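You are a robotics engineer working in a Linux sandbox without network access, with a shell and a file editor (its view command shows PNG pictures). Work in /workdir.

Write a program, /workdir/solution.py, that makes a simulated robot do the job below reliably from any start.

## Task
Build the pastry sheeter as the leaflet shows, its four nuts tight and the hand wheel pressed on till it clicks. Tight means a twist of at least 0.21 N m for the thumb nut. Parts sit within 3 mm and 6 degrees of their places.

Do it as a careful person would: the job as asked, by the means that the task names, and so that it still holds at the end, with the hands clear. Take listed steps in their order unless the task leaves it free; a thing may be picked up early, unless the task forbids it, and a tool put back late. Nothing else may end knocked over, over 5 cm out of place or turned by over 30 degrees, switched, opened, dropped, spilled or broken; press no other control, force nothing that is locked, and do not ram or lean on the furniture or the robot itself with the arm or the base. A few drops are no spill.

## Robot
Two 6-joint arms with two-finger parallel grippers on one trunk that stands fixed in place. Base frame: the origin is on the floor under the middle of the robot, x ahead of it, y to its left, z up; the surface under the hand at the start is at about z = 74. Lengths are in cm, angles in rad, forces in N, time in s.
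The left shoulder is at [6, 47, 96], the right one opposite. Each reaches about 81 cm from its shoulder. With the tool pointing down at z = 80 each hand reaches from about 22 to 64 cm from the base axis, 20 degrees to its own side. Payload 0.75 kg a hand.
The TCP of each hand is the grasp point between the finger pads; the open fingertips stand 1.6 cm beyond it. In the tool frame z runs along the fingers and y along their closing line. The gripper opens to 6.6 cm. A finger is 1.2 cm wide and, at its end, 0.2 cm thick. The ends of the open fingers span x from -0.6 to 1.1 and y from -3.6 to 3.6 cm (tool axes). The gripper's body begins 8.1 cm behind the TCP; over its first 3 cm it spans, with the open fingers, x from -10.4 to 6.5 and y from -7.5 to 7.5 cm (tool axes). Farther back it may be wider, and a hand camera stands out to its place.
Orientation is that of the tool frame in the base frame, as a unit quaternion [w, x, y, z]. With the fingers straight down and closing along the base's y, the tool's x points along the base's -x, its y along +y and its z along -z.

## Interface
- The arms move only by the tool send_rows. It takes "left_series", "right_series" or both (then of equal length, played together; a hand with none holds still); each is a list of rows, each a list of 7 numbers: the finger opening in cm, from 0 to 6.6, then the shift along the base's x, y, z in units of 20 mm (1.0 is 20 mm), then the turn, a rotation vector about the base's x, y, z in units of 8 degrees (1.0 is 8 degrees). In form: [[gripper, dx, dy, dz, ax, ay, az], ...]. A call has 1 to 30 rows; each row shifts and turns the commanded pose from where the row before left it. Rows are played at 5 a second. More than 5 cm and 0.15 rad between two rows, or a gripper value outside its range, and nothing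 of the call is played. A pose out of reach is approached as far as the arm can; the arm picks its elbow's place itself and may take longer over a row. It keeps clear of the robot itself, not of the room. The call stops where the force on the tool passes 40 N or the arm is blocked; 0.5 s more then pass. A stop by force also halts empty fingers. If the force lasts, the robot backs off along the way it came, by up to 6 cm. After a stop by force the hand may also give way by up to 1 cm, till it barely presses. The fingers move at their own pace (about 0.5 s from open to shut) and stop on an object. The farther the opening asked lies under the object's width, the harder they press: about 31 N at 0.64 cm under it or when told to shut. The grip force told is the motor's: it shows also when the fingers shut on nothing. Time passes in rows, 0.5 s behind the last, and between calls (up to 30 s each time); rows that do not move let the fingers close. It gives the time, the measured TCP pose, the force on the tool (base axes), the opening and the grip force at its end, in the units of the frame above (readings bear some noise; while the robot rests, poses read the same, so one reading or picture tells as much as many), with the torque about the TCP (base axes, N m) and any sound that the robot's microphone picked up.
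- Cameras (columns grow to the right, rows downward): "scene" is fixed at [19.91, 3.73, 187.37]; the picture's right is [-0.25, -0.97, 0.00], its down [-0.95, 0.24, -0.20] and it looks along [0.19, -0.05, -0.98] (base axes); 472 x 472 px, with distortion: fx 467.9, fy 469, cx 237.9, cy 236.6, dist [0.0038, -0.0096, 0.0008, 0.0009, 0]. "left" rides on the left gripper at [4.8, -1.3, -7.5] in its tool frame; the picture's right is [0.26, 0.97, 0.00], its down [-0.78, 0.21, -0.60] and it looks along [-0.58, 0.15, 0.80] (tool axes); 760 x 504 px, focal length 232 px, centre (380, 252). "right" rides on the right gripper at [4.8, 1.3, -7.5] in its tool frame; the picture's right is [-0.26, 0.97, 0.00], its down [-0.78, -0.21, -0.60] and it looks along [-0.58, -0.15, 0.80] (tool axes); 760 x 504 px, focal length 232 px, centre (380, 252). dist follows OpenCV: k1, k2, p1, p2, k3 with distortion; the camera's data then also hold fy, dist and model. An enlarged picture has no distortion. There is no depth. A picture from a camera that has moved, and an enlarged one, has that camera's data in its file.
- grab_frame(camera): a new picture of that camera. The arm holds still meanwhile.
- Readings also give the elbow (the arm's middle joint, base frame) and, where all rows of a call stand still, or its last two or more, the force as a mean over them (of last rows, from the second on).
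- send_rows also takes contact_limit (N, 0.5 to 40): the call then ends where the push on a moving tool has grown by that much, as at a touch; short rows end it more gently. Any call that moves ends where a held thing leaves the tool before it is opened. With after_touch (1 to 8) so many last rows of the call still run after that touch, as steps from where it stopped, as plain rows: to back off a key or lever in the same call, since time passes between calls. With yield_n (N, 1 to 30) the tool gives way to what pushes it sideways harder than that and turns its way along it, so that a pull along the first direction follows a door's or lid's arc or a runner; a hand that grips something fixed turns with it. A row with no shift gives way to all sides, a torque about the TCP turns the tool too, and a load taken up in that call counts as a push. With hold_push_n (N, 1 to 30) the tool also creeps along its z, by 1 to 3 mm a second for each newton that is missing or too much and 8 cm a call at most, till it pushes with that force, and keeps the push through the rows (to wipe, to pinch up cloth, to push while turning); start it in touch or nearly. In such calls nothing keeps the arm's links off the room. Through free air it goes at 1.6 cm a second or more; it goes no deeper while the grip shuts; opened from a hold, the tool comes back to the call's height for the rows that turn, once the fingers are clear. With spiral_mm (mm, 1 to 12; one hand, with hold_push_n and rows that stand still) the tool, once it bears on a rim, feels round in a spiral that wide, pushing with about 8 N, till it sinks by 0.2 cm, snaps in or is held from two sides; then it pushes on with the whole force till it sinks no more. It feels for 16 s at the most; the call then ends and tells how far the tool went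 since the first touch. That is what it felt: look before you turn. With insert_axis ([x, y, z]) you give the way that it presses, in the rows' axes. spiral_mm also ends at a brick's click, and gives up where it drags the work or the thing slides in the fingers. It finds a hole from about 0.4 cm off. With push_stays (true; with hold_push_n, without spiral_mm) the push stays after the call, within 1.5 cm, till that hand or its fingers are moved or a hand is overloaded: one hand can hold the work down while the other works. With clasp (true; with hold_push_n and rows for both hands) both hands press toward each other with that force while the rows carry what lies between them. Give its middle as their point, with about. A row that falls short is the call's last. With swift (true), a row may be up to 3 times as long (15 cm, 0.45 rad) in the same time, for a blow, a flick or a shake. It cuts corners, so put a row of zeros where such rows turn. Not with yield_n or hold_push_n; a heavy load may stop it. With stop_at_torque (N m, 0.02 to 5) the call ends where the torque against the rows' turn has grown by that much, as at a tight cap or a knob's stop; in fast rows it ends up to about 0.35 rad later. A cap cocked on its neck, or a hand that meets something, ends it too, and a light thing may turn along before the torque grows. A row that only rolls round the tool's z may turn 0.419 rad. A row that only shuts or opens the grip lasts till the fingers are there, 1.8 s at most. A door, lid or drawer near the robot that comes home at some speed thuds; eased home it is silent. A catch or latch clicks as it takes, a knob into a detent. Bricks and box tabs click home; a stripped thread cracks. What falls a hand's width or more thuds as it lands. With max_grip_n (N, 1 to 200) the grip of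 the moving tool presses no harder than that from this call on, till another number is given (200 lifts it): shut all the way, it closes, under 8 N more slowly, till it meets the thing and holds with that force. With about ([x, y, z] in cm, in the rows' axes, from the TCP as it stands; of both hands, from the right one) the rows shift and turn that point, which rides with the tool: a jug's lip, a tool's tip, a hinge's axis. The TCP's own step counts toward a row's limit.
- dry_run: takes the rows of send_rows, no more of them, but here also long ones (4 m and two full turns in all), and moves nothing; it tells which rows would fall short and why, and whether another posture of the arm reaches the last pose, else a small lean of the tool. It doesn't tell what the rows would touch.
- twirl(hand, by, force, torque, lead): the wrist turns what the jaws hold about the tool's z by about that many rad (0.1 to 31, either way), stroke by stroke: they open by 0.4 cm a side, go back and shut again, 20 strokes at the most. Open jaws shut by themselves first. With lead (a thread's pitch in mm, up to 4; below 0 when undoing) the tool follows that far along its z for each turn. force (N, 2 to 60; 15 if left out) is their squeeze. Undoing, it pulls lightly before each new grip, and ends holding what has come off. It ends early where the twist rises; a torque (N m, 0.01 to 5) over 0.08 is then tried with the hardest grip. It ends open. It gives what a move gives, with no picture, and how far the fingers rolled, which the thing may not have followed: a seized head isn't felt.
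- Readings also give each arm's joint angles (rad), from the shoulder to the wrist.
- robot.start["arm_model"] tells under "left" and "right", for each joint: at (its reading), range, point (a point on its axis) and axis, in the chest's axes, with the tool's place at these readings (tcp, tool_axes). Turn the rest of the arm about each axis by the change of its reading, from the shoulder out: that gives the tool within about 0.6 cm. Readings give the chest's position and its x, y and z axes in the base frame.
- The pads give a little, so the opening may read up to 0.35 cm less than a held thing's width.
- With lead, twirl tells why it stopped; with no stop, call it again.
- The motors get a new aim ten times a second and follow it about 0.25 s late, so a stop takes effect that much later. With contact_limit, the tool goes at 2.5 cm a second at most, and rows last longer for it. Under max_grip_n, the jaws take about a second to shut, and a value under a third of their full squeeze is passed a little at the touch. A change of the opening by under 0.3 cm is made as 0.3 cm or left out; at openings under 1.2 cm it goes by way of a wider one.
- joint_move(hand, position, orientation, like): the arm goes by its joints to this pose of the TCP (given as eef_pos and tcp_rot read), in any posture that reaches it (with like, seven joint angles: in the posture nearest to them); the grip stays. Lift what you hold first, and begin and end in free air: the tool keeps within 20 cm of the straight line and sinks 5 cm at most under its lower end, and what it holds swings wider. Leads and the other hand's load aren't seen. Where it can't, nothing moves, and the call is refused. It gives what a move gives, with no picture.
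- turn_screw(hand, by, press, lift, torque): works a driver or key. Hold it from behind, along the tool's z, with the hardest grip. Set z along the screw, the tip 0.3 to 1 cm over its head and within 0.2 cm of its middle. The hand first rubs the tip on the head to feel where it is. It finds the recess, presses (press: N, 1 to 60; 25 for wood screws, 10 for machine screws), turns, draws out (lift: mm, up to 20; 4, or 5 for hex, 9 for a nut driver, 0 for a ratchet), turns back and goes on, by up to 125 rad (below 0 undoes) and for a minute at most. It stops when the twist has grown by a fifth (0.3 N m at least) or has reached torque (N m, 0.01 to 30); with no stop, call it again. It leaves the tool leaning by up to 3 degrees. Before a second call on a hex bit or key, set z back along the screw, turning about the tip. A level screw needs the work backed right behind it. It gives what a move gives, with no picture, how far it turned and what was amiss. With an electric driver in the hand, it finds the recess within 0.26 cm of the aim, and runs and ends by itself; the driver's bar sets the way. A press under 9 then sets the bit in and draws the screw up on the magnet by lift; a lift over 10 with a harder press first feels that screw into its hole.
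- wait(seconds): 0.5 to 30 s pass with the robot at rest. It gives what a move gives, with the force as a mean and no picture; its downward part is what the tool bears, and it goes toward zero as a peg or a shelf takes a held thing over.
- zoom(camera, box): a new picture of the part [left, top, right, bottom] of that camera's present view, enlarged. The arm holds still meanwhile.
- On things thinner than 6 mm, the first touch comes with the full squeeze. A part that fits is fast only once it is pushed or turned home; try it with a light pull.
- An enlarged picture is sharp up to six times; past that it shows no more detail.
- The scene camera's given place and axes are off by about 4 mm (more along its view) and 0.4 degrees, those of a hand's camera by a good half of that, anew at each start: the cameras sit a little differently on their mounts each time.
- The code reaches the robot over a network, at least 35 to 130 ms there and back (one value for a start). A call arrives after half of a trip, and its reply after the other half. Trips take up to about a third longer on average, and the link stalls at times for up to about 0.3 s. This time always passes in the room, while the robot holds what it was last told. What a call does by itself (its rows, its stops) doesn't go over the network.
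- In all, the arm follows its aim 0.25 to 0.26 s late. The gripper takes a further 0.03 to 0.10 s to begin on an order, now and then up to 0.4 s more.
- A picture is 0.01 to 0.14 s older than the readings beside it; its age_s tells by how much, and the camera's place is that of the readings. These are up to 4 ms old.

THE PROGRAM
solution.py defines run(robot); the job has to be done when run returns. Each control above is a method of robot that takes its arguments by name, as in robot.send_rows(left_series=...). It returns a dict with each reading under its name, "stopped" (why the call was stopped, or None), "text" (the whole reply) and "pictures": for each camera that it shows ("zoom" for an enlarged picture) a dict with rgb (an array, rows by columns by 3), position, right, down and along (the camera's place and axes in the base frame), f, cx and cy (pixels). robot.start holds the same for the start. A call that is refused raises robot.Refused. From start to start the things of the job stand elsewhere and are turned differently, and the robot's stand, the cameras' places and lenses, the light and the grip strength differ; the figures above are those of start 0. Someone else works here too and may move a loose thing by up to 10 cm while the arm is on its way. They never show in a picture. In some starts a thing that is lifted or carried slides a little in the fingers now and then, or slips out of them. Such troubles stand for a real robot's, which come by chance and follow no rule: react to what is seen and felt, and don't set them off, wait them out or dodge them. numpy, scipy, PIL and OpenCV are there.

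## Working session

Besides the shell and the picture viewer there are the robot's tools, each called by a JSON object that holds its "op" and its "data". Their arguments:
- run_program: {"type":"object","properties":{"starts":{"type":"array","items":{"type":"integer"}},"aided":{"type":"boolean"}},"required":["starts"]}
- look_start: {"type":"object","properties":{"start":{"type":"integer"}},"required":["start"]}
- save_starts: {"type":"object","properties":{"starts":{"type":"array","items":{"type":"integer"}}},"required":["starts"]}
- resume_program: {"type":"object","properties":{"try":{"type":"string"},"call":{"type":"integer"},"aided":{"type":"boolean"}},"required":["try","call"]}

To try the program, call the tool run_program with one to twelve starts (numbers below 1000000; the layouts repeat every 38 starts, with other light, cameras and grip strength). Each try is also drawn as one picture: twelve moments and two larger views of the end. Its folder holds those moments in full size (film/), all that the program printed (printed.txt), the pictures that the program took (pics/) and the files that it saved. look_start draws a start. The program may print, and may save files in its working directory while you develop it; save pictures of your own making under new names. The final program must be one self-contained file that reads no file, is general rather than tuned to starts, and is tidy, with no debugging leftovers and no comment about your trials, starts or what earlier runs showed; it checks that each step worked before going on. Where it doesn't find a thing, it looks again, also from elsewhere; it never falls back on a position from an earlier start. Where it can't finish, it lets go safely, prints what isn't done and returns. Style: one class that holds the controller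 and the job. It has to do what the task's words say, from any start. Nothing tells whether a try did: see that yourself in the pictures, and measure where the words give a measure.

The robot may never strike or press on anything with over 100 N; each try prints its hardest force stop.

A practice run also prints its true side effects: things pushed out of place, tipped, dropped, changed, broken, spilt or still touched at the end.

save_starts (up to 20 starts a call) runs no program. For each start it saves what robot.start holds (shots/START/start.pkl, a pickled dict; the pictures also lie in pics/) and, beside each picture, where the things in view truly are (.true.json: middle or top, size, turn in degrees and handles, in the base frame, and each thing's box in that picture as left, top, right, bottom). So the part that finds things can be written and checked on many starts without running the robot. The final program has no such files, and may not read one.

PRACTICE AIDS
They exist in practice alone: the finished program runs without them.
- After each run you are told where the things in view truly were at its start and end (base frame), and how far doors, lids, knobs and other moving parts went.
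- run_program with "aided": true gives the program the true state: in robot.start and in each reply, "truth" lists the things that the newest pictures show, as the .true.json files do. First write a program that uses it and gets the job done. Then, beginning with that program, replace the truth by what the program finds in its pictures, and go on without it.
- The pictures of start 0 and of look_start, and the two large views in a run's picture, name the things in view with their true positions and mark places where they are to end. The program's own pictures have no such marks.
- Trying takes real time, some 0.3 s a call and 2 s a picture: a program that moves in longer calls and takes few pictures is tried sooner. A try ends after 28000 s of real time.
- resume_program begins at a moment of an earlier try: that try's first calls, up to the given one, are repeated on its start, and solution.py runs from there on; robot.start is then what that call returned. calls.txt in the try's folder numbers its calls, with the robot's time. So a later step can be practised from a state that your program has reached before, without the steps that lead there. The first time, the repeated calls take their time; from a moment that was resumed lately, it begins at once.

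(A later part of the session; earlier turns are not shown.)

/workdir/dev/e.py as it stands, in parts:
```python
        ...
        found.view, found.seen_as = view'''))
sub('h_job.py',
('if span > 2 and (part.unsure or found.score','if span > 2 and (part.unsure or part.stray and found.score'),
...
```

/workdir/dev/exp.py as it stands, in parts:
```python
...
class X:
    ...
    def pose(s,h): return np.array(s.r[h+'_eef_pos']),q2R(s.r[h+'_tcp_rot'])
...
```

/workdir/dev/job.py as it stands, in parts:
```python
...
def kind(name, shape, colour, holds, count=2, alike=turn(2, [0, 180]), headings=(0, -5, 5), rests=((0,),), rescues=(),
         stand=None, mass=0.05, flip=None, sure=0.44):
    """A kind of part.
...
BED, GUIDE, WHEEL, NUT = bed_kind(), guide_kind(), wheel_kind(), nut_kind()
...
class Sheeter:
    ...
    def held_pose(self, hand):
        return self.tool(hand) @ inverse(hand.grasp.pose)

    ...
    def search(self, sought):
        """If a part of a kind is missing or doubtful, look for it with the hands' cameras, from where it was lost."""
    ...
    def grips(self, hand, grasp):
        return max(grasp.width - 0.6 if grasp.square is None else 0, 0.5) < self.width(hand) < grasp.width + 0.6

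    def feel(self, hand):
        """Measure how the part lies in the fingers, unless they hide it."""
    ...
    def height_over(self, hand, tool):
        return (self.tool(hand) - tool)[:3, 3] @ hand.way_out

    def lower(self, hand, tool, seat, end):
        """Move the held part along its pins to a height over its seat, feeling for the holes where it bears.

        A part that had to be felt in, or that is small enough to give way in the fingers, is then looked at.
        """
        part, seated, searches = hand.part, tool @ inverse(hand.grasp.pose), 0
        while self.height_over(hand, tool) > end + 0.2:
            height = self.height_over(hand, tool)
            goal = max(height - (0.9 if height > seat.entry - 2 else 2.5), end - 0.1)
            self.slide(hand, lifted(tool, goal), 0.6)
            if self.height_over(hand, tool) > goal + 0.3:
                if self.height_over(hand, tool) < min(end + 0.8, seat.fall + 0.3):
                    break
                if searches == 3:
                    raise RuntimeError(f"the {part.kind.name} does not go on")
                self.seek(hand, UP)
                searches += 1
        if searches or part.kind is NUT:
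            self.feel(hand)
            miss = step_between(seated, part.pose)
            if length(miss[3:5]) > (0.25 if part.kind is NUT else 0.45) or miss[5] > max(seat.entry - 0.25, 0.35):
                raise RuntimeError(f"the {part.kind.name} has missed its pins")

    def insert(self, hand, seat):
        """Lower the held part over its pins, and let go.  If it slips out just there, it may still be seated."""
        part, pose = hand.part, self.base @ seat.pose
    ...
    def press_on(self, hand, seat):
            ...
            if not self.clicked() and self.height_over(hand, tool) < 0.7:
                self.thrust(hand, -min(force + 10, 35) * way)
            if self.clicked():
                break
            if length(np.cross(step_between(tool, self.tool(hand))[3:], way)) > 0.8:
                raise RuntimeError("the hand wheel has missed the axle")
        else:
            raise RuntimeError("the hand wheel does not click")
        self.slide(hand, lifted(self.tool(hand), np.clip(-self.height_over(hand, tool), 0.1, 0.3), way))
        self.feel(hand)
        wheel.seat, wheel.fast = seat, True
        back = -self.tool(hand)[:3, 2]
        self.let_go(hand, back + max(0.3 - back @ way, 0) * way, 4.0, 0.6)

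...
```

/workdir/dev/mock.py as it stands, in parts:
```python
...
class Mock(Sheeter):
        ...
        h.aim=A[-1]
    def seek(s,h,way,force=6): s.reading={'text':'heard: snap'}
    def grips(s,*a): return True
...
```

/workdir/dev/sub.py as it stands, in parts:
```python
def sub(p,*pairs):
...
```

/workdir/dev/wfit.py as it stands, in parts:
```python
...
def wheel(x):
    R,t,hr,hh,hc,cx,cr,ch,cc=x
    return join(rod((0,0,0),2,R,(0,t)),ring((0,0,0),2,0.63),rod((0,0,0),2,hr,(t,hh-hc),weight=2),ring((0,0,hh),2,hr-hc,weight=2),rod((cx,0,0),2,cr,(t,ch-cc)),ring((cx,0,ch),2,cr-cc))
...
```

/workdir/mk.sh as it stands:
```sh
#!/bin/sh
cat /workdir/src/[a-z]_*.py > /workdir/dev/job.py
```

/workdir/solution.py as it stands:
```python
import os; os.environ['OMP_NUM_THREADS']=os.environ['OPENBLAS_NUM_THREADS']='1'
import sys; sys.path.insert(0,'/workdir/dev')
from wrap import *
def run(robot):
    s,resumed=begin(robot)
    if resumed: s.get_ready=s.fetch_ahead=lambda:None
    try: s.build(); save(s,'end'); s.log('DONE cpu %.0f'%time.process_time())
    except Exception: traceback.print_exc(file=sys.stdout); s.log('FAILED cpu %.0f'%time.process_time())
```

View /tmp/m.png

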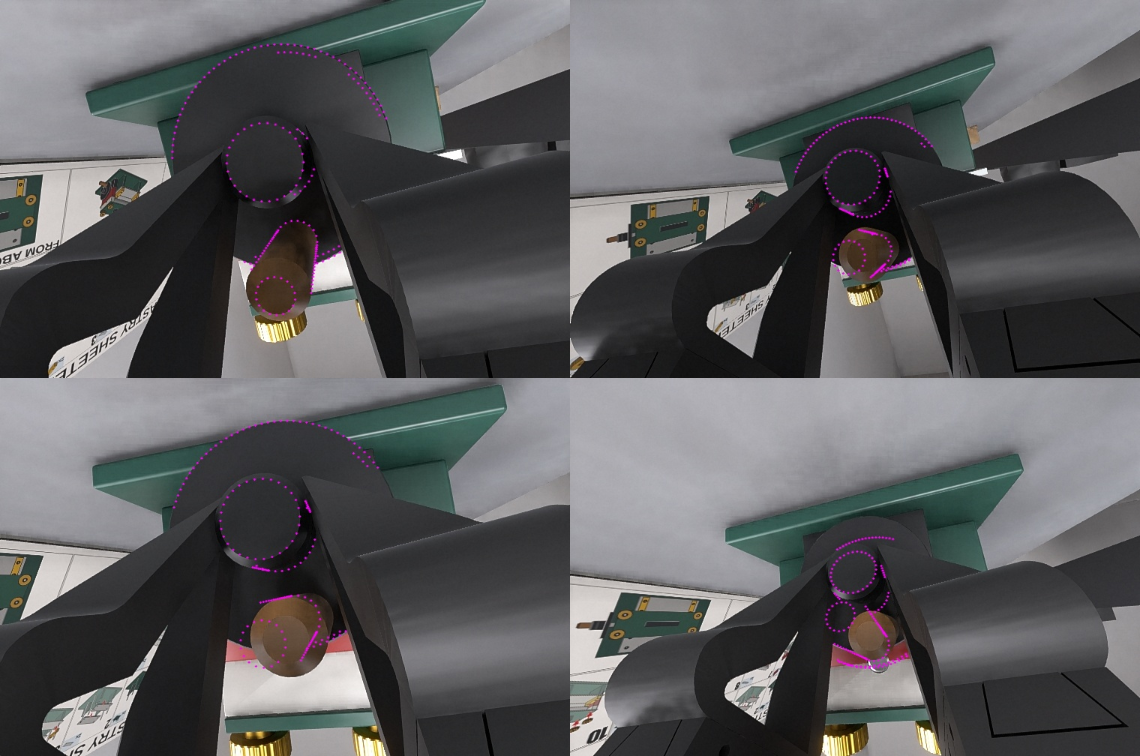

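```bash
cd /workdir; python - <<'E'
import sys; sys.path.insert(0,'/workdir/dev')
from sub import sub
sub('h_job.py',('''0.1, 0.3), way))
        self.feel(hand)
        wheel.seat, wheel.fast = seat, True
''','''0.1, 0.3), way))
        if self.height_over(hand, tool) > 1.2 and self.grips(hand, hand.grasp):
            raise RuntimeError("the hand wheel has come off again")
        wheel.pose, wheel.seat, wheel.fast = self.held_pose(hand), seat, True
'''))
E
./mk.sh; grep -n "print(\|  # " dev/job.py | grep -v "# ----" | cut -c1-150; python -m pyflakes dev/job.py 2>&1 | head -3
cat > dev/ends.py <<'E'
import sys,cv2,numpy as np
ims=[]
for r in sys.argv[1:]:
    im=cv2.imread('/workdir/runs/%s/film/'%r+sorted(__import__('os').listdir('/workdir/runs/%s/film'%r))[-1]); h,w=im.shape[:2]
    ims.append(cv2.resize(im[int(.08*h):int(.66*h),int(.1*w):int(.9*w)],(640,464),interpolation=cv2.INTER_CUBIC))
while len(ims)%2: ims.append(0*ims[0])
cv2.imwrite('/tmp/m.png',np.vstack([np.hstack(ims[i:i+2]) for i in range(0,len(ims),2)]))
E
python dev/ends.py 060_start57631 060_start242483 060_start732520 060_start253995
```

```text
100:ARM_ERRORS = np.r_[np.radians([1.5, 1.5, 1.5, 4, 4, 4, 0.3, 0.3, 0.3]), 0.25, 0.25, 0.25]  # joints, camera mount
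101:STIFFNESS = np.array([155, 196, 196, 90, 90, 30])  # N m per rad
103:SAFE_MOMENT, LAST_MOMENT, FULL_MOMENT = 32.3, 35.3, 36.5  # the shoulder lifts for sure, hardly, and not at all
736:def footprint(shape, pose, eye=(0, 0, 1e6)):
872:        mask = footprint(part.shape, found.pose)
904:PATIENCE = 1200.0  # seconds of moving and thinking for one step
906:TIGHT, LEAST_TIGHT = 0.30, 0.23  # N m over the twist that the wrist shows when a nut runs free
1378:            print(f"the {hand.side} arm stays where it is")
1459:            free = ~np.any([self.scenery] + [footprint(*thing) for thing in self.standing(stands=False)], 0)
1538:            x, y = GROUND[footprint(arm, np.eye(4), view.pose[:3, 3])].T
1628:        covered = np.any([footprint(*thing, view.pose[:3, 3]) for thing in known], 0)
1724:            free[footprint(shape, pose)] = False
2318:                print("Trouble:", reason)
2358:            print("The sheeter is built.")
2360:            print(f"Giving up: {trouble}.  Not done:", ", ".join(s.kind.name for s in SEATS if not self.done(s)))
python3.13: No module named pyflakes
```

View /tmp/m.png

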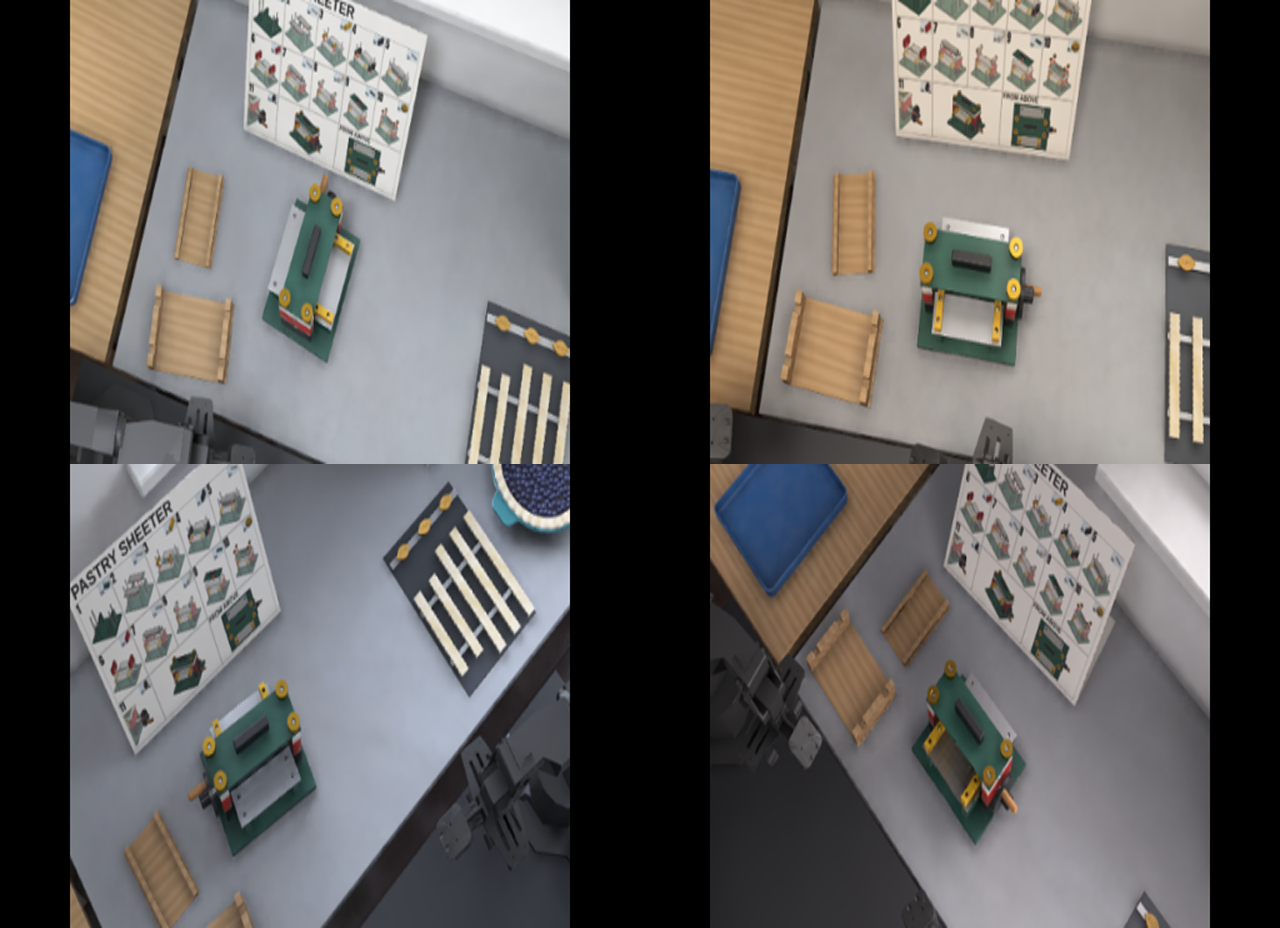

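```bash
cd /workdir; export OMP_NUM_THREADS=1 OPENBLAS_NUM_THREADS=1; python - <<'E'
import sys; sys.path.insert(0,'/workdir/dev')
from sub import sub
sub('h_job.py',('wheel.pose, wheel.seat, wheel.fast = self.held_pose(hand), seat, True','wheel.pose, wheel.seat = self.held_pose(hand), seat'),
('''                raise RuntimeError(f"the {part.kind.name} has missed its pins")
''','''                raise RuntimeError(f"the {part.kind.name} has missed its pins")
            if part.kind is NUT and part.pose[2, 2] < np.cos(np.radians(18)):
                raise RuntimeError("the thumb nut has tipped on its post")
'''))
E
./mk.sh; python - <<'E'
import ast,re,collections
s=open('/workdir/dev/job.py').read(); t=ast.parse(s)
names=[n.name for n in ast.walk(t) if isinstance(n,ast.FunctionDef)]+[x.id for n in t.body if isinstance(n,ast.Assign) for x in ast.walk(n.targets[0]) if isinstance(x,ast.Name)]+[a.asname or a.name for n in t.body if isinstance(n,(ast.Import,ast.ImportFrom)) for a in n.names]
print('unused',[n for n in names if len(re.findall(r'\b%s\b'%n,s))<2], 'classes',[n.name for n in ast.walk(t) if isinstance(n,ast.ClassDef)], len(s.splitlines()), re.findall(r'open\(|truth|pickle',s))
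E
grep -h "feel thumb" runs/0[45]*/log.txt runs/060*/log.txt | python -c "
import sys,re,numpy as np
v=[abs(float(re.search(r'deg\[(.*)\]',l)[1].split()[1])) for l in sys.stdin]; print(len(v),np.sort(v)[-12:])"
cd dev; timeout 400 python mock.py 35 29 | cut -c1-200; cd ..; cp dev/job.py solution.py; cp solution.py dev/final_v1.py; md5sum solution.py
```

```text
unused ['__init__'] classes ['Sheeter'] 2370 []
375 [ 2.4  2.6  2.6  2.7  2.7  2.8  3.6  4.2  4.3 12.3 13.1 27.2]
35 BAD 38s 115M (47,12)-90: 17hawh c18 l+2.7/+20*~ >T(31,1) r+0.0/+20 FAIL the hand wheel has come off again
29 ok 69s 115M (43,6)-1: 4blbl c35 r+0.0/+0 >T(31,-7) l+0.0/+35 36s | 17hawh c44 r+0.0/+14~ >T(28,-12) r+0.0/+20 >Al+2.7/+72
f529aa2d4de87967853d668319d5d490  solution.py
```

```bash
cd /workdir; export OMP_NUM_THREADS=1 OPENBLAS_NUM_THREADS=1; sed -i "s/def seek(s,h,way,force=6): s.reading=/def seek(s,h,way,force=6): h.aim=s.posture(h,lifted(s.tool(h),-1.7,way)); s.reading=/" dev/mock.py; (cd dev; timeout 400 python mock.py 35 27 | cut -c1-200); for s in 242483 732520; do tail -14 runs/060_start$s/log.txt | grep "SEEK\|HEARD" | cut -c1-90; done; for r in 060_start57631; do tail -12 runs/$r/log.txt | cut -c1-90; done
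```

```text
35 ok 39s 115M (47,12)-90: 17hawh c18 l+2.7/+20*~ >T(31,1) r+0.0/+20
27 ok 37s 126M (42,8)-90: ahead c19 l-0.0/+38~ >T(51,46)
    1110 SEEK [ 1.1 20.3  1.9] [-1.4 -1.7  0.5]
    1111 SEEK thrust 20 [0.1 1.4 1. ] [ 0.2 -0.  -0. ]
    1112 SEEK [-1.6  0.2  0.3] [-0.2 -1.2 -2.2]
   HEARD 1113 heard: snap
    1113 SEEK thrust 30 [ 0.   1.9 -0.1] [-0.2 -0.4  0.5]
    1560 SEEK [ -2.3 -18.3  -0.1] [ 0.4  0.2 -0.2]
    1561 SEEK thrust 20 [ 0.1 -0.   0.1] [ 0.  -0.1 -0.1]
    1562 SEEK [-0.1  0.   0.3] [ 0.8  0.  -0.2]
    1563 SEEK thrust 30 [ 0.1 -0.4  0.1] [ 0.2  0.  -0.1]
    1564 SEEK [ 0.   0.  -0.1] [ 0.8  0.1 -0.3]
   HEARD 1565 heard: snap
    1565 SEEK thrust 35 [-0.7 -1.1  0.6] [ 0.1 -0.  -0.3]
    1620 slide [ 0.  -0.5 -2.5] F[ 32. -11. -10.] d57.2
    1621 slide [ 0.7 -0.2 -2.5] F[ 33. -11.  -8.] d56.9
    1622 slide [-1.2  0.5 -0.9] F[ 26. -10. -10.] d56.7
    1623 slide [-1.3  0.5 -1.4] F[ 30. -10. -10.] d56.3
    1624 slide [-0.4  1.2 -0.9] F[ 19.  -7. -12.] d55.8
    1625 slide [ 1.5  1.5 -0.7] F[ 17.  -7. -12.] d55.6
   HEARD 1626 heard: snap
    1626 SEEK thrust 20 [-1.1  0.3 -0.8] [-0.1  0.3 -0. ]
    1627 slide [-1.5 -1.   0.2] F[-27.   9.   4.] d55.8
    1628 feel hand whee sc 0.64 n 81 mm[ 0.7  0.8 -0.2] deg[ 0.1  0.4 -0.7]
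The sheeter is built.
1633 m84 DONE cpu 149
```

{"op": "run_program", "data": {"starts": [740123,238781,496950,726741]}}

```text
start 740123: the program ran to its end; ended at 2319 s after 1386 calls; force stops 4, the hardest at 40 N; side effects: none; picture: runs/061_start740123/film.png
truly, at the start (base frame, cm): sheeter base middle [47.0, 12.5, 81.1], turned -90.0 degrees; black bearing block middle [62.5, 11.4, 76.1], turned -178.0 degrees; black bearing block middle [45.3, -5.0, 76.1], turned -90.0 degrees; red bearing block middle [30.6, -11.6, 76.2], turned -87.0 degrees; red bearing block middle [33.4, -15.5, 76.2], turned -90.0 degrees; white bearing block middle [31.8, -23.0, 75.2], turned -79.0 degrees; white bearing block middle [31.3, -28.7, 75.2], turned -84.0 degrees; long-axle roller middle [30.6, 41.1, 77.0], turned 170.0 degrees; short-axle roller middle [38.4, 41.3, 77.0], turned 170.0 degrees; steel dough bed middle [51.5, 36.4, 75.4], turned -106.0 degrees; yellow dough guide middle [55.2, -4.5, 74.9], turned -84.0 degrees; steel dough bed middle [60.1, 33.9, 75.4], turned -106.0 degrees; yellow dough guide middle [34.5, -7.2, 74.9], turned 102.0 degrees; bridge plate middle [46.3, -18.5, 75.5], turned -90.0 degrees; thumb nut middle [30.8, 22.9, 74.7], turned -47.0 degrees; thumb nut middle [31.9, 16.5, 74.7], turned -155.0 degrees
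truly, at the end (base frame, cm): sheeter base middle [47.0, 12.5, 81.1], turned -90.0 degrees; black bearing block middle [47.1, 21.4, 77.5], turned 90.0 degrees; black bearing block middle [47.0, 3.7, 77.5], turned 90.0 degrees; red bearing block middle [47.1, 21.2, 81.8], turned -90.0 degrees; red bearing block middle [47.0, 3.6, 81.8], turned 89.0 degrees; white bearing block middle [47.0, 3.6, 85.2], turned 90.0 degrees; white bearing block middle [47.1, 21.3, 85.2], turned 90.0 degrees; long-axle roller middle [47.0, 11.1, 79.6], turned 180.0 degrees; short-axle roller middle [47.1, 12.6, 83.9], turned 0.0 degrees; steel dough bed middle [52.5, 12.5, 81.2], turned -90.0 degrees; yellow dough guide middle [41.5, 18.6, 82.4], turned 90.0 degrees; steel dough bed middle [41.6, 12.5, 81.2], turned 90.0 degrees; yellow dough guide middle [41.4, 6.5, 82.4], turned 90.0 degrees; bridge plate middle [47.0, 12.4, 87.9], turned -90.0 degrees; thumb nut middle [49.8, 3.7, 87.7], turned 26.0 degrees; thumb nut middle [49.8, 21.3, 87.7], turned -30.0 degrees
Trouble: the red block does not go on
The sheeter is built.

start 238781: the program ran to its end; ended at 1975 s after 1180 calls; force stops 0; side effects: none; picture: runs/061_start238781/film.png
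truly, at the start (base frame, cm): sheeter base middle [42.0, 7.5, 81.1], turned -90.0 degrees; black bearing block middle [26.3, 10.7, 76.1], turned -64.0 degrees; black bearing block middle [28.9, -13.9, 76.1], turned -107.0 degrees; red bearing block middle [42.2, -7.9, 76.2], turned -108.0 degrees; red bearing block middle [28.9, -22.9, 76.2], turned 102.0 degrees; white bearing block middle [31.2, -28.0, 75.2], turned -87.0 degrees; white bearing block middle [31.3, -33.1, 75.2], turned -86.0 degrees; long-axle roller middle [27.0, 37.5, 77.0], turned -175.0 degrees; short-axle roller middle [34.5, 39.6, 77.0], turned -175.0 degrees; steel dough bed middle [44.6, 33.3, 75.4], turned -90.0 degrees; yellow dough guide middle [57.5, 4.1, 74.9], turned 1.0 degrees; steel dough bed middle [53.6, 33.4, 75.4], turned -90.0 degrees; yellow dough guide middle [53.1, -8.8, 74.9], turned -116.0 degrees; bridge plate middle [42.8, -22.4, 75.5], turned -101.0 degrees; thumb nut middle [42.1, 22.3, 74.7], turned -152.0 degrees; thumb nut middle [23.3, -6.9, 74.7], turned -156.0 degrees
truly, at the end (base frame, cm): sheeter base middle [42.0, 7.5, 81.1], turned -90.0 degrees; black bearing block middle [42.0, 16.3, 77.5], turned -89.0 degrees; black bearing block middle [42.1, -1.3, 77.5], turned 90.0 degrees; red bearing block middle [41.9, 16.4, 81.8], turned -90.0 degrees; red bearing block middle [42.0, -1.4, 81.8], turned -90.0 degrees; white bearing block middle [42.1, -1.3, 85.2], turned 90.0 degrees; white bearing block middle [41.9, 16.3, 85.2], turned -89.0 degrees; long-axle roller middle [42.0, 6.1, 79.6], turned -180.0 degrees; short-axle roller middle [42.0, 7.6, 83.9], turned -180.0 degrees; steel dough bed middle [36.6, 7.5, 81.2], turned 90.0 degrees; yellow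 dough guide middle [36.6, 1.5, 82.4], turned 90.0 degrees; steel dough bed middle [47.6, 7.5, 81.2], turned -90.0 degrees; yellow dough guide middle [36.4, 13.5, 82.4], turned 90.0 degrees; bridge plate middle [42.0, 7.5, 87.9], turned -90.0 degrees; thumb nut middle [44.8, 16.3, 87.7], turned -99.0 degrees; thumb nut middle [44.9, -1.3, 87.7], turned 52.0 degrees
Trouble: the dough guide is not where it was
The sheeter is built.

start 496950: the program ran to its end; ended at 2033 s after 1254 calls; force stops 2, the hardest at 40 N; side effects: none; picture: runs/061_start496950/film.png
truly, at the start (base frame, cm): sheeter base middle [47.2, -4.5, 81.1], turned -88.0 degrees; black bearing block middle [62.0, -18.2, 76.1], turned -38.0 degrees; black bearing block middle [30.9, -23.4, 76.1], turned -91.0 degrees; red bearing block middle [31.5, -28.4, 76.2], turned -94.0 degrees; red bearing block middle [32.2, -33.3, 76.2], turned -89.0 degrees; white bearing block middle [62.0, -30.5, 75.2], turned 146.0 degrees; white bearing block middle [32.7, -39.7, 75.2], turned -51.0 degrees; long-axle roller middle [32.4, 23.8, 77.0], turned -177.0 degrees; short-axle roller middle [39.9, 25.7, 77.0], turned -177.0 degrees; steel dough bed middle [50.9, 27.6, 75.4], turned -80.0 degrees; yellow dough guide middle [60.5, 2.9, 74.9], turned -21.0 degrees; steel dough bed middle [59.7, 29.3, 75.4], turned -80.0 degrees; yellow dough guide middle [60.7, -41.8, 74.9], turned 28.0 degrees; bridge plate middle [44.6, -29.7, 75.5], turned -97.0 degrees; thumb nut middle [43.8, 11.5, 74.7], turned -81.0 degrees; thumb nut middle [34.4, 8.2, 74.7], turned 176.0 degrees
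truly, at the end (base frame, cm): sheeter base middle [47.2, -4.5, 81.1], turned -88.0 degrees; black bearing block middle [46.9, 4.2, 77.5], turned 92.0 degrees; black bearing block middle [47.5, -13.3, 77.5], turned 92.0 degrees; red bearing block middle [46.9, 4.3, 81.8], turned -88.0 degrees; red bearing block middle [47.5, -13.3, 81.8], turned 92.0 degrees; white bearing block middle [46.9, 4.3, 85.2], turned 91.0 degrees; long-axle roller middle [47.2, -5.9, 79.6], turned 2.0 degrees; short-axle roller middle [47.2, -4.5, 83.9], turned 2.0 degrees; steel dough bed middle [52.8, -4.3, 81.2], turned -88.0 degrees; yellow dough guide middle [41.9, -10.7, 82.4], turned -89.0 degrees; steel dough bed middle [41.7, -4.6, 81.2], turned -88.0 degrees; yellow dough guide middle [41.6, 1.4, 82.4], turned 92.0 degrees; bridge plate middle [47.2, -4.4, 87.9], turned -88.0 degrees; thumb nut middle [44.2, 4.2, 87.7], turned -89.0 degrees; thumb nut middle [49.8, 4.4, 87.7], turned 94.0 degrees; thumb nut middle [50.3, -13.2, 87.7], turned -97.0 degrees
The sheeter is built.

start 726741: the program ran to its end; ended at 2419 s after 1474 calls; force stops 0; side effects: none; picture: runs/061_start726741/film.png
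truly, at the start (base frame, cm): sheeter base middle [43.2, 6.0, 81.1], turned -1.0 degrees; black bearing block middle [30.6, -7.4, 76.1], turned 109.0 degrees; black bearing block middle [27.1, -15.5, 76.1], turned -110.0 degrees; red bearing block middle [29.3, -22.8, 76.2], turned -102.0 degrees; red bearing block middle [26.5, -31.2, 76.2], turned -78.0 degrees; white bearing block middle [51.9, -31.6, 75.2], turned -31.0 degrees; white bearing block middle [25.6, -38.5, 75.2], turned -90.0 degrees; long-axle roller middle [24.8, 29.6, 77.0], turned -177.0 degrees; short-axle roller middle [32.3, 31.4, 77.0], turned -177.0 degrees; steel dough bed middle [45.8, 29.7, 75.4], turned -96.0 degrees; yellow dough guide middle [56.8, -11.8, 74.9], turned 78.0 degrees; steel dough bed middle [54.8, 28.7, 75.4], turned -96.0 degrees; yellow dough guide middle [59.7, -30.7, 74.9], turned 112.0 degrees; bridge plate middle [39.9, -23.5, 75.5], turned -92.0 degrees; thumb nut middle [28.4, 11.9, 74.7], turned -11.0 degrees; thumb nut middle [26.9, -1.5, 74.7], turned 45.0 degrees
truly, at the end (base frame, cm): sheeter base middle [43.2, 6.0, 81.1], turned -1.0 degrees; black bearing block middle [51.9, 5.9, 77.5], turned 179.0 degrees; black bearing block middle [34.4, 6.1, 77.5], turned 179.0 degrees; red bearing block middle [34.4, 6.1, 81.8], turned 178.0 degrees; red bearing block middle [52.0, 5.9, 81.8], turned 179.0 degrees; white bearing block middle [52.0, 5.8, 85.2], turned -1.0 degrees; white bearing block middle [34.4, 6.1, 85.2], turned 179.0 degrees; long-axle roller middle [44.6, 6.0, 79.6], turned -91.0 degrees; short-axle roller middle [43.4, 6.0, 83.9], turned -91.0 degrees; steel dough bed middle [43.3, 11.6, 81.2], turned -1.0 degrees; yellow dough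 guide middle [49.1, 0.4, 82.4], turned 180.0 degrees; steel dough bed middle [43.2, 0.4, 81.2], turned -1.0 degrees; yellow dough guide middle [37.1, 0.5, 82.4], turned 179.0 degrees; bridge plate middle [43.1, 6.0, 87.9], turned -1.0 degrees; thumb nut middle [52.0, 3.1, 87.7], turned 12.0 degrees; thumb nut middle [34.4, 8.9, 87.7], turned 156.0 degrees
The sheeter is built.
```

```bash
cd /workdir; md5sum solution.py dev/final_v1.py; ls runs | tail -5; python dev/ends.py 061_start740123 061_start238781 061_start496950 061_start726741; ls runs/061_start496950; tail -8 runs/061_start496950/calls.txt | cut -c1-200; ls runs/061_start496950/pics | tail -6
```

```text
f529aa2d4de87967853d668319d5d490  solution.py
f529aa2d4de87967853d668319d5d490  dev/final_v1.py
060_start732520
061_start238781
061_start496950
061_start726741
061_start740123
calls.txt
film
film.png
pics
printed.txt
solution.py
1247 2012.8 s send_rows
1248 2022.0 s send_rows
1249 2023.0 s send_rows
1250 2024.2 s send_rows
1251 2025.5 s send_rows
1252 2027.0 s send_rows
1253 2031.9 s send_rows
1254 2032.7 s joint_move
982_zoom.json
982_zoom.png
988_zoom.json
988_zoom.png
996_zoom.json
996_zoom.png
```

View /tmp/m.png

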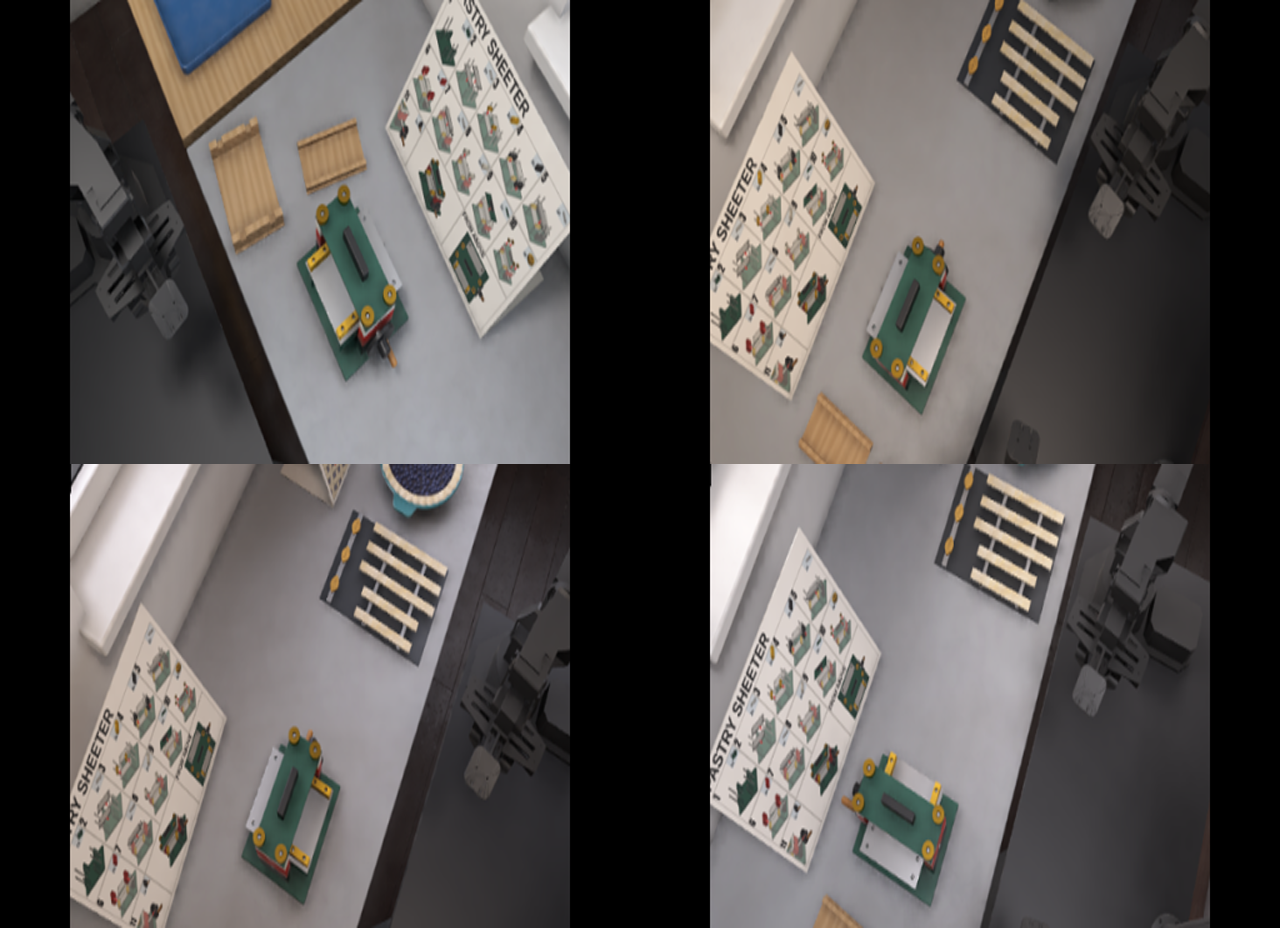

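```bash
cd /workdir; python - <<'E'
import glob,cv2,os
f=sorted(glob.glob('runs/061_start496950/pics/*_zoom.png'),key=lambda p:int(os.path.basename(p).split('_')[0]))[-2]
print(f); cv2.imwrite('/tmp/m.png',cv2.resize(cv2.imread(f),(660,438)))
E
```

```text
runs/061_start496950/pics/1307_zoom.png
```

View /tmp/m.png

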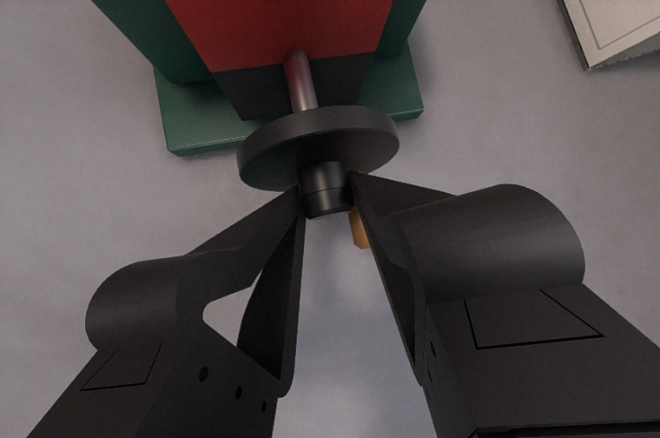

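```bash
cd /workdir; ls runs/061_start496950/film | tr '\n' ' '; python - <<'E'
import glob,cv2,os,numpy as np
fs=sorted(glob.glob('runs/061_start496950/pics/*_zoom.png'),key=lambda p:int(os.path.basename(p).split('_')[0]))
sel=[f for f in fs if 590<=int(os.path.basename(f).split('_')[0])<=700][::2][:12]
ims=[cv2.putText(cv2.resize(cv2.imread(f),(280,186)),os.path.basename(f)[:3],(4,16),0,.5,(0,255,255)) for f in sel]
while len(ims)%4: ims.append(0*ims[0])
cv2.imwrite('/tmp/m.png',np.vstack([np.hstack(ims[i:i+4]) for i in range(0,len(ims),4)]))
E
```

```text
00_0s.png 01_58s.png 02_116s.png 03_191s.png 04_297s.png 05_458s.png 06_742s.png 07_916s.png 08_1128s.png 09_1388s.png 10_1717s.png 11_2033s.png 
```

View /tmp/m.png

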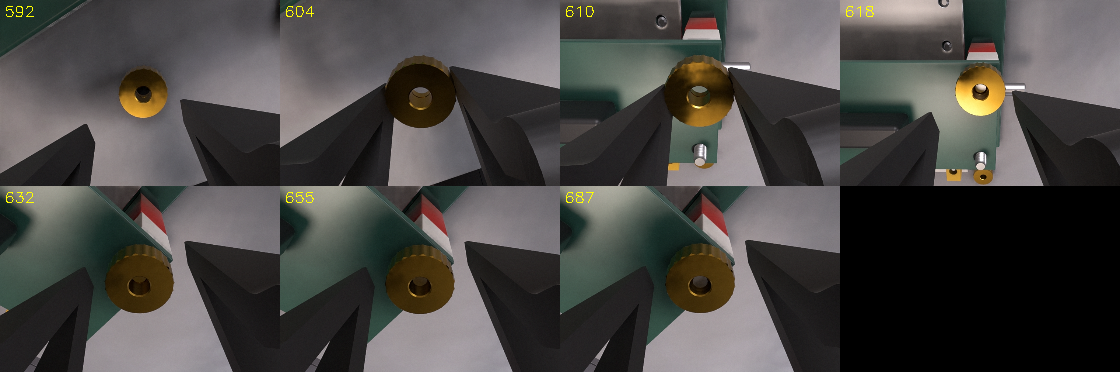

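{"op": "run_program", "data": {"starts": [137206,20640,754526,669094]}}

```text
start 137206: the program ran to its end; ended at 2026 s after 1203 calls; force stops 3, the hardest at 40 N; side effects: none; picture: runs/062_start137206/film.png
truly, at the start (base frame, cm): sheeter base middle [43.1, 5.4, 81.1], turned -88.0 degrees; black bearing block middle [29.2, -12.1, 76.1], turned -83.0 degrees; black bearing block middle [28.6, -18.4, 76.1], turned -92.0 degrees; red bearing block middle [25.2, -22.5, 76.2], turned -87.0 degrees; red bearing block middle [25.4, -27.5, 76.2], turned -101.0 degrees; white bearing block middle [28.2, -32.4, 75.2], turned -83.0 degrees; white bearing block middle [26.4, -37.7, 75.2], turned -102.0 degrees; long-axle roller middle [26.0, 30.5, 77.0], turned 170.0 degrees; short-axle roller middle [33.8, 30.6, 77.0], turned 170.0 degrees; steel dough bed middle [45.2, 31.5, 75.4], turned -91.0 degrees; yellow dough guide middle [58.7, -5.7, 74.9], turned 15.0 degrees; steel dough bed middle [54.2, 31.4, 75.4], turned -91.0 degrees; yellow dough guide middle [43.5, -10.4, 74.9], turned -105.0 degrees; bridge plate middle [39.0, -25.4, 75.5], turned -91.0 degrees; thumb nut middle [25.5, 8.7, 74.7], turned -125.0 degrees; thumb nut middle [28.7, 1.4, 74.7], turned -136.0 degrees
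truly, at the end (base frame, cm): sheeter base middle [43.0, 5.4, 81.1], turned -88.0 degrees; black bearing block middle [43.4, -3.3, 77.5], turned -88.0 degrees; black bearing block middle [42.8, 14.1, 77.5], turned -88.0 degrees; red bearing block middle [43.3, -3.4, 81.8], turned 92.0 degrees; red bearing block middle [42.8, 14.1, 81.8], turned 91.0 degrees; white bearing block middle [42.8, 14.2, 85.2], turned -89.0 degrees; white bearing block middle [43.3, -3.4, 85.2], turned 93.0 degrees; long-axle roller middle [43.1, 3.9, 79.6], turned -178.0 degrees; short-axle roller middle [43.0, 5.3, 83.9], turned 2.0 degrees; steel dough bed middle [48.5, 5.5, 81.2], turned 92.0 degrees; yellow dough guide middle [37.7, -0.7, 82.4], turned -89.0 degrees; steel dough bed middle [37.5, 5.3, 81.2], turned -88.0 degrees; yellow dough guide middle [37.4, 11.3, 82.4], turned -88.0 degrees; bridge plate middle [43.0, 5.4, 87.9], turned 92.0 degrees; thumb nut middle [45.6, 14.3, 87.7], turned 28.0 degrees; thumb nut middle [40.5, -3.5, 87.7], turned -143.0 degrees
The sheeter is built.

start 20640: the program ran to its end; ended at 1836 s after 1114 calls; force stops 0; side effects: none; picture: runs/062_start20640/film.png
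truly, at the start (base frame, cm): sheeter base middle [42.0, 2.5, 81.1], turned -90.0 degrees; black bearing block middle [25.5, -12.1, 76.1], turned -89.0 degrees; black bearing block middle [28.1, -21.1, 76.1], turned -91.0 degrees; red bearing block middle [50.6, -17.2, 76.2], turned -13.0 degrees; red bearing block middle [27.5, -28.7, 76.2], turned -112.0 degrees; white bearing block middle [50.7, -37.0, 75.2], turned -97.0 degrees; white bearing block middle [25.6, -35.8, 75.2], turned -79.0 degrees; long-axle roller middle [26.5, 26.6, 77.0], turned 177.0 degrees; short-axle roller middle [34.1, 27.8, 77.0], turned 177.0 degrees; steel dough bed middle [44.5, 33.4, 75.4], turned -104.0 degrees; yellow dough guide middle [56.1, 17.4, 74.9], turned -38.0 degrees; steel dough bed middle [53.3, 31.3, 75.4], turned -104.0 degrees; yellow dough guide middle [60.1, -18.6, 74.9], turned -49.0 degrees; bridge plate middle [40.1, -26.3, 75.5], turned -90.0 degrees; thumb nut middle [57.9, 0.5, 74.7], turned -154.0 degrees; thumb nut middle [28.8, 9.4, 74.7], turned -139.0 degrees
truly, at the end (base frame, cm): sheeter base middle [42.0, 2.5, 81.1], turned -90.0 degrees; black bearing block middle [42.0, -6.3, 77.5], turned -90.0 degrees; black bearing block middle [42.0, 11.3, 77.5], turned 90.0 degrees; red bearing block middle [42.0, -6.3, 81.8], turned -90.0 degrees; red bearing block middle [42.0, 11.3, 81.8], turned -90.0 degrees; white bearing block middle [42.0, -6.4, 85.2], turned -90.0 degrees; white bearing block middle [42.0, 11.3, 85.2], turned 90.0 degrees; long-axle roller middle [42.0, 1.1, 79.6], turned -180.0 degrees; short-axle roller middle [42.0, 2.3, 83.9], turned -180.0 degrees; steel dough bed middle [36.5, 2.5, 81.2], turned 90.0 degrees; yellow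 dough guide middle [36.4, -3.4, 82.4], turned -90.0 degrees; steel dough bed middle [47.5, 2.4, 81.2], turned -90.0 degrees; yellow dough guide middle [36.4, 8.5, 82.4], turned -90.0 degrees; bridge plate middle [41.9, 2.4, 87.9], turned 90.0 degrees; thumb nut middle [44.8, 11.3, 87.7], turned 140.0 degrees; thumb nut middle [39.2, 11.3, 87.7], turned 136.0 degrees
The sheeter is built.

start 754526: the program ran to its end; ended at 1960 s after 1187 calls; force stops 0; side effects: none; picture: runs/062_start754526/film.png
truly, at the start (base frame, cm): sheeter base middle [45.4, -3.1, 81.1], turned -88.0 degrees; black bearing block middle [35.0, -18.3, 76.1], turned -78.0 degrees; black bearing block middle [26.3, -29.6, 76.1], turned -129.0 degrees; red bearing block middle [61.5, -9.5, 76.2], turned 31.0 degrees; red bearing block middle [25.3, -38.1, 76.2], turned -95.0 degrees; white bearing block middle [28.4, -42.3, 75.2], turned -87.0 degrees; white bearing block middle [28.9, -46.1, 75.2], turned -90.0 degrees; long-axle roller middle [25.6, 19.4, 77.0], turned -180.0 degrees; short-axle roller middle [33.2, 20.9, 77.0], turned -180.0 degrees; steel dough bed middle [44.9, 22.6, 75.4], turned -103.0 degrees; yellow dough guide middle [55.3, -29.8, 74.9], turned 113.0 degrees; steel dough bed middle [53.6, 20.5, 75.4], turned -103.0 degrees; yellow dough guide middle [62.3, -26.4, 74.9], turned -121.0 degrees; bridge plate middle [39.6, -35.0, 75.5], turned -84.0 degrees; thumb nut middle [32.3, -11.3, 74.7], turned 126.0 degrees; thumb nut middle [28.4, -3.9, 74.7], turned 128.0 degrees
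truly, at the end (base frame, cm): sheeter base middle [45.4, -3.1, 81.1], turned -88.0 degrees; black bearing block middle [45.0, 5.7, 77.5], turned -88.0 degrees; black bearing block middle [45.7, -11.9, 77.5], turned 92.0 degrees; red bearing block middle [45.7, -11.9, 81.8], turned -88.0 degrees; red bearing block middle [45.1, 5.7, 81.8], turned -88.0 degrees; white bearing block middle [45.7, -11.8, 85.2], turned 92.0 degrees; long-axle roller middle [45.4, -4.4, 79.6], turned 2.0 degrees; short-axle roller middle [45.5, -3.2, 83.9], turned -178.0 degrees; steel dough bed middle [39.9, -3.3, 81.2], turned 92.0 degrees; yellow dough guide middle [40.1, -9.2, 82.4], turned 92.0 degrees; steel dough bed middle [50.9, -3.0, 81.2], turned -88.0 degrees; yellow dough guide middle [39.7, 2.8, 82.4], turned -88.0 degrees; bridge plate middle [45.4, -3.1, 87.9], turned -88.0 degrees; thumb nut middle [47.9, 5.8, 87.7], turned 107.0 degrees; thumb nut middle [42.9, -12.0, 87.7], turned -6.0 degrees; thumb nut middle [48.5, -11.8, 87.7], turned 72.0 degrees
The sheeter is built.

start 669094: the program ran to its end; ended at 1422 s after 951 calls; force stops 0; side effects: lat cross0 broken; picture: runs/062_start669094/film.png
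truly, at the start (base frame, cm): sheeter base middle [42.0, -7.5, 81.1], turned -90.0 degrees; black bearing block middle [26.1, -23.1, 76.1], turned -90.0 degrees; black bearing block middle [51.7, -33.7, 76.1], turned 95.0 degrees; red bearing block middle [31.6, -36.0, 76.2], turned -169.0 degrees; red bearing block middle [29.6, -27.4, 76.2], turned 94.0 degrees; white bearing block middle [29.2, -43.0, 75.2], turned -96.0 degrees; white bearing block middle [26.0, -47.7, 75.2], turned -91.0 degrees; long-axle roller middle [26.3, 22.5, 77.0], turned -179.0 degrees; short-axle roller middle [33.8, 24.2, 77.0], turned -179.0 degrees; steel dough bed middle [45.6, 22.6, 75.4], turned -86.0 degrees; yellow dough guide middle [59.3, -23.0, 74.9], turned 89.0 degrees; steel dough bed middle [54.6, 23.3, 75.4], turned -86.0 degrees; yellow dough guide middle [52.8, -28.1, 74.9], turned -79.0 degrees; bridge plate middle [40.5, -37.0, 75.5], turned -97.0 degrees; thumb nut middle [25.7, -1.0, 74.7], turned 60.0 degrees; thumb nut middle [29.1, 6.9, 74.7], turned 60.0 degrees
truly, at the end (base frame, cm): sheeter base middle [42.0, -7.5, 81.1], turned -90.0 degrees; black bearing block middle [42.0, 1.2, 77.5], turned 90.0 degrees; black bearing block middle [42.0, -16.3, 77.5], turned -90.0 degrees; red bearing block middle [42.0, 1.3, 81.8], turned -90.0 degrees; red bearing block middle [42.0, -16.3, 81.8], turned 90.0 degrees; white bearing block middle [29.2, -43.0, 75.2], turned -96.0 degrees; white bearing block middle [26.0, -47.7, 75.2], turned -91.0 degrees; long-axle roller middle [42.0, -9.1, 79.6], turned 0.0 degrees; short-axle roller middle [42.0, -7.6, 84.0], turned 0.0 degrees; steel dough bed middle [36.5, -7.5, 81.2], turned 90.0 degrees; yellow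 dough guide middle [36.4, -1.4, 82.4], turned 90.0 degrees; steel dough bed middle [47.5, -7.5, 81.2], turned -90.0 degrees; yellow dough guide middle [36.5, -13.4, 82.4], turned -90.0 degrees; bridge plate middle [40.5, -37.0, 75.5], turned -97.0 degrees; thumb nut middle [25.7, -1.0, 74.7], turned 60.0 degrees; thumb nut middle [29.1, 6.9, 74.7], turned 60.0 degrees
Trouble: the white block is not where it was
Trouble: the white block is not where it was
Trouble: the white block is not where it was
Trouble: the white block is not where it was
Trouble: the white block is not where it was
Trouble: the white block was not between the fingers
Trouble: the white block was not between the fingers
Trouble: the white block was not between the fingers
Trouble: the white block was not between the fingers
Trouble: the white block does not get to its place
Giving up: the white block does not get to its place.  Not done: white block, white block, bridge plate, thumb nut, thumb nut, thumb nut, thumb nut, hand wheel
```

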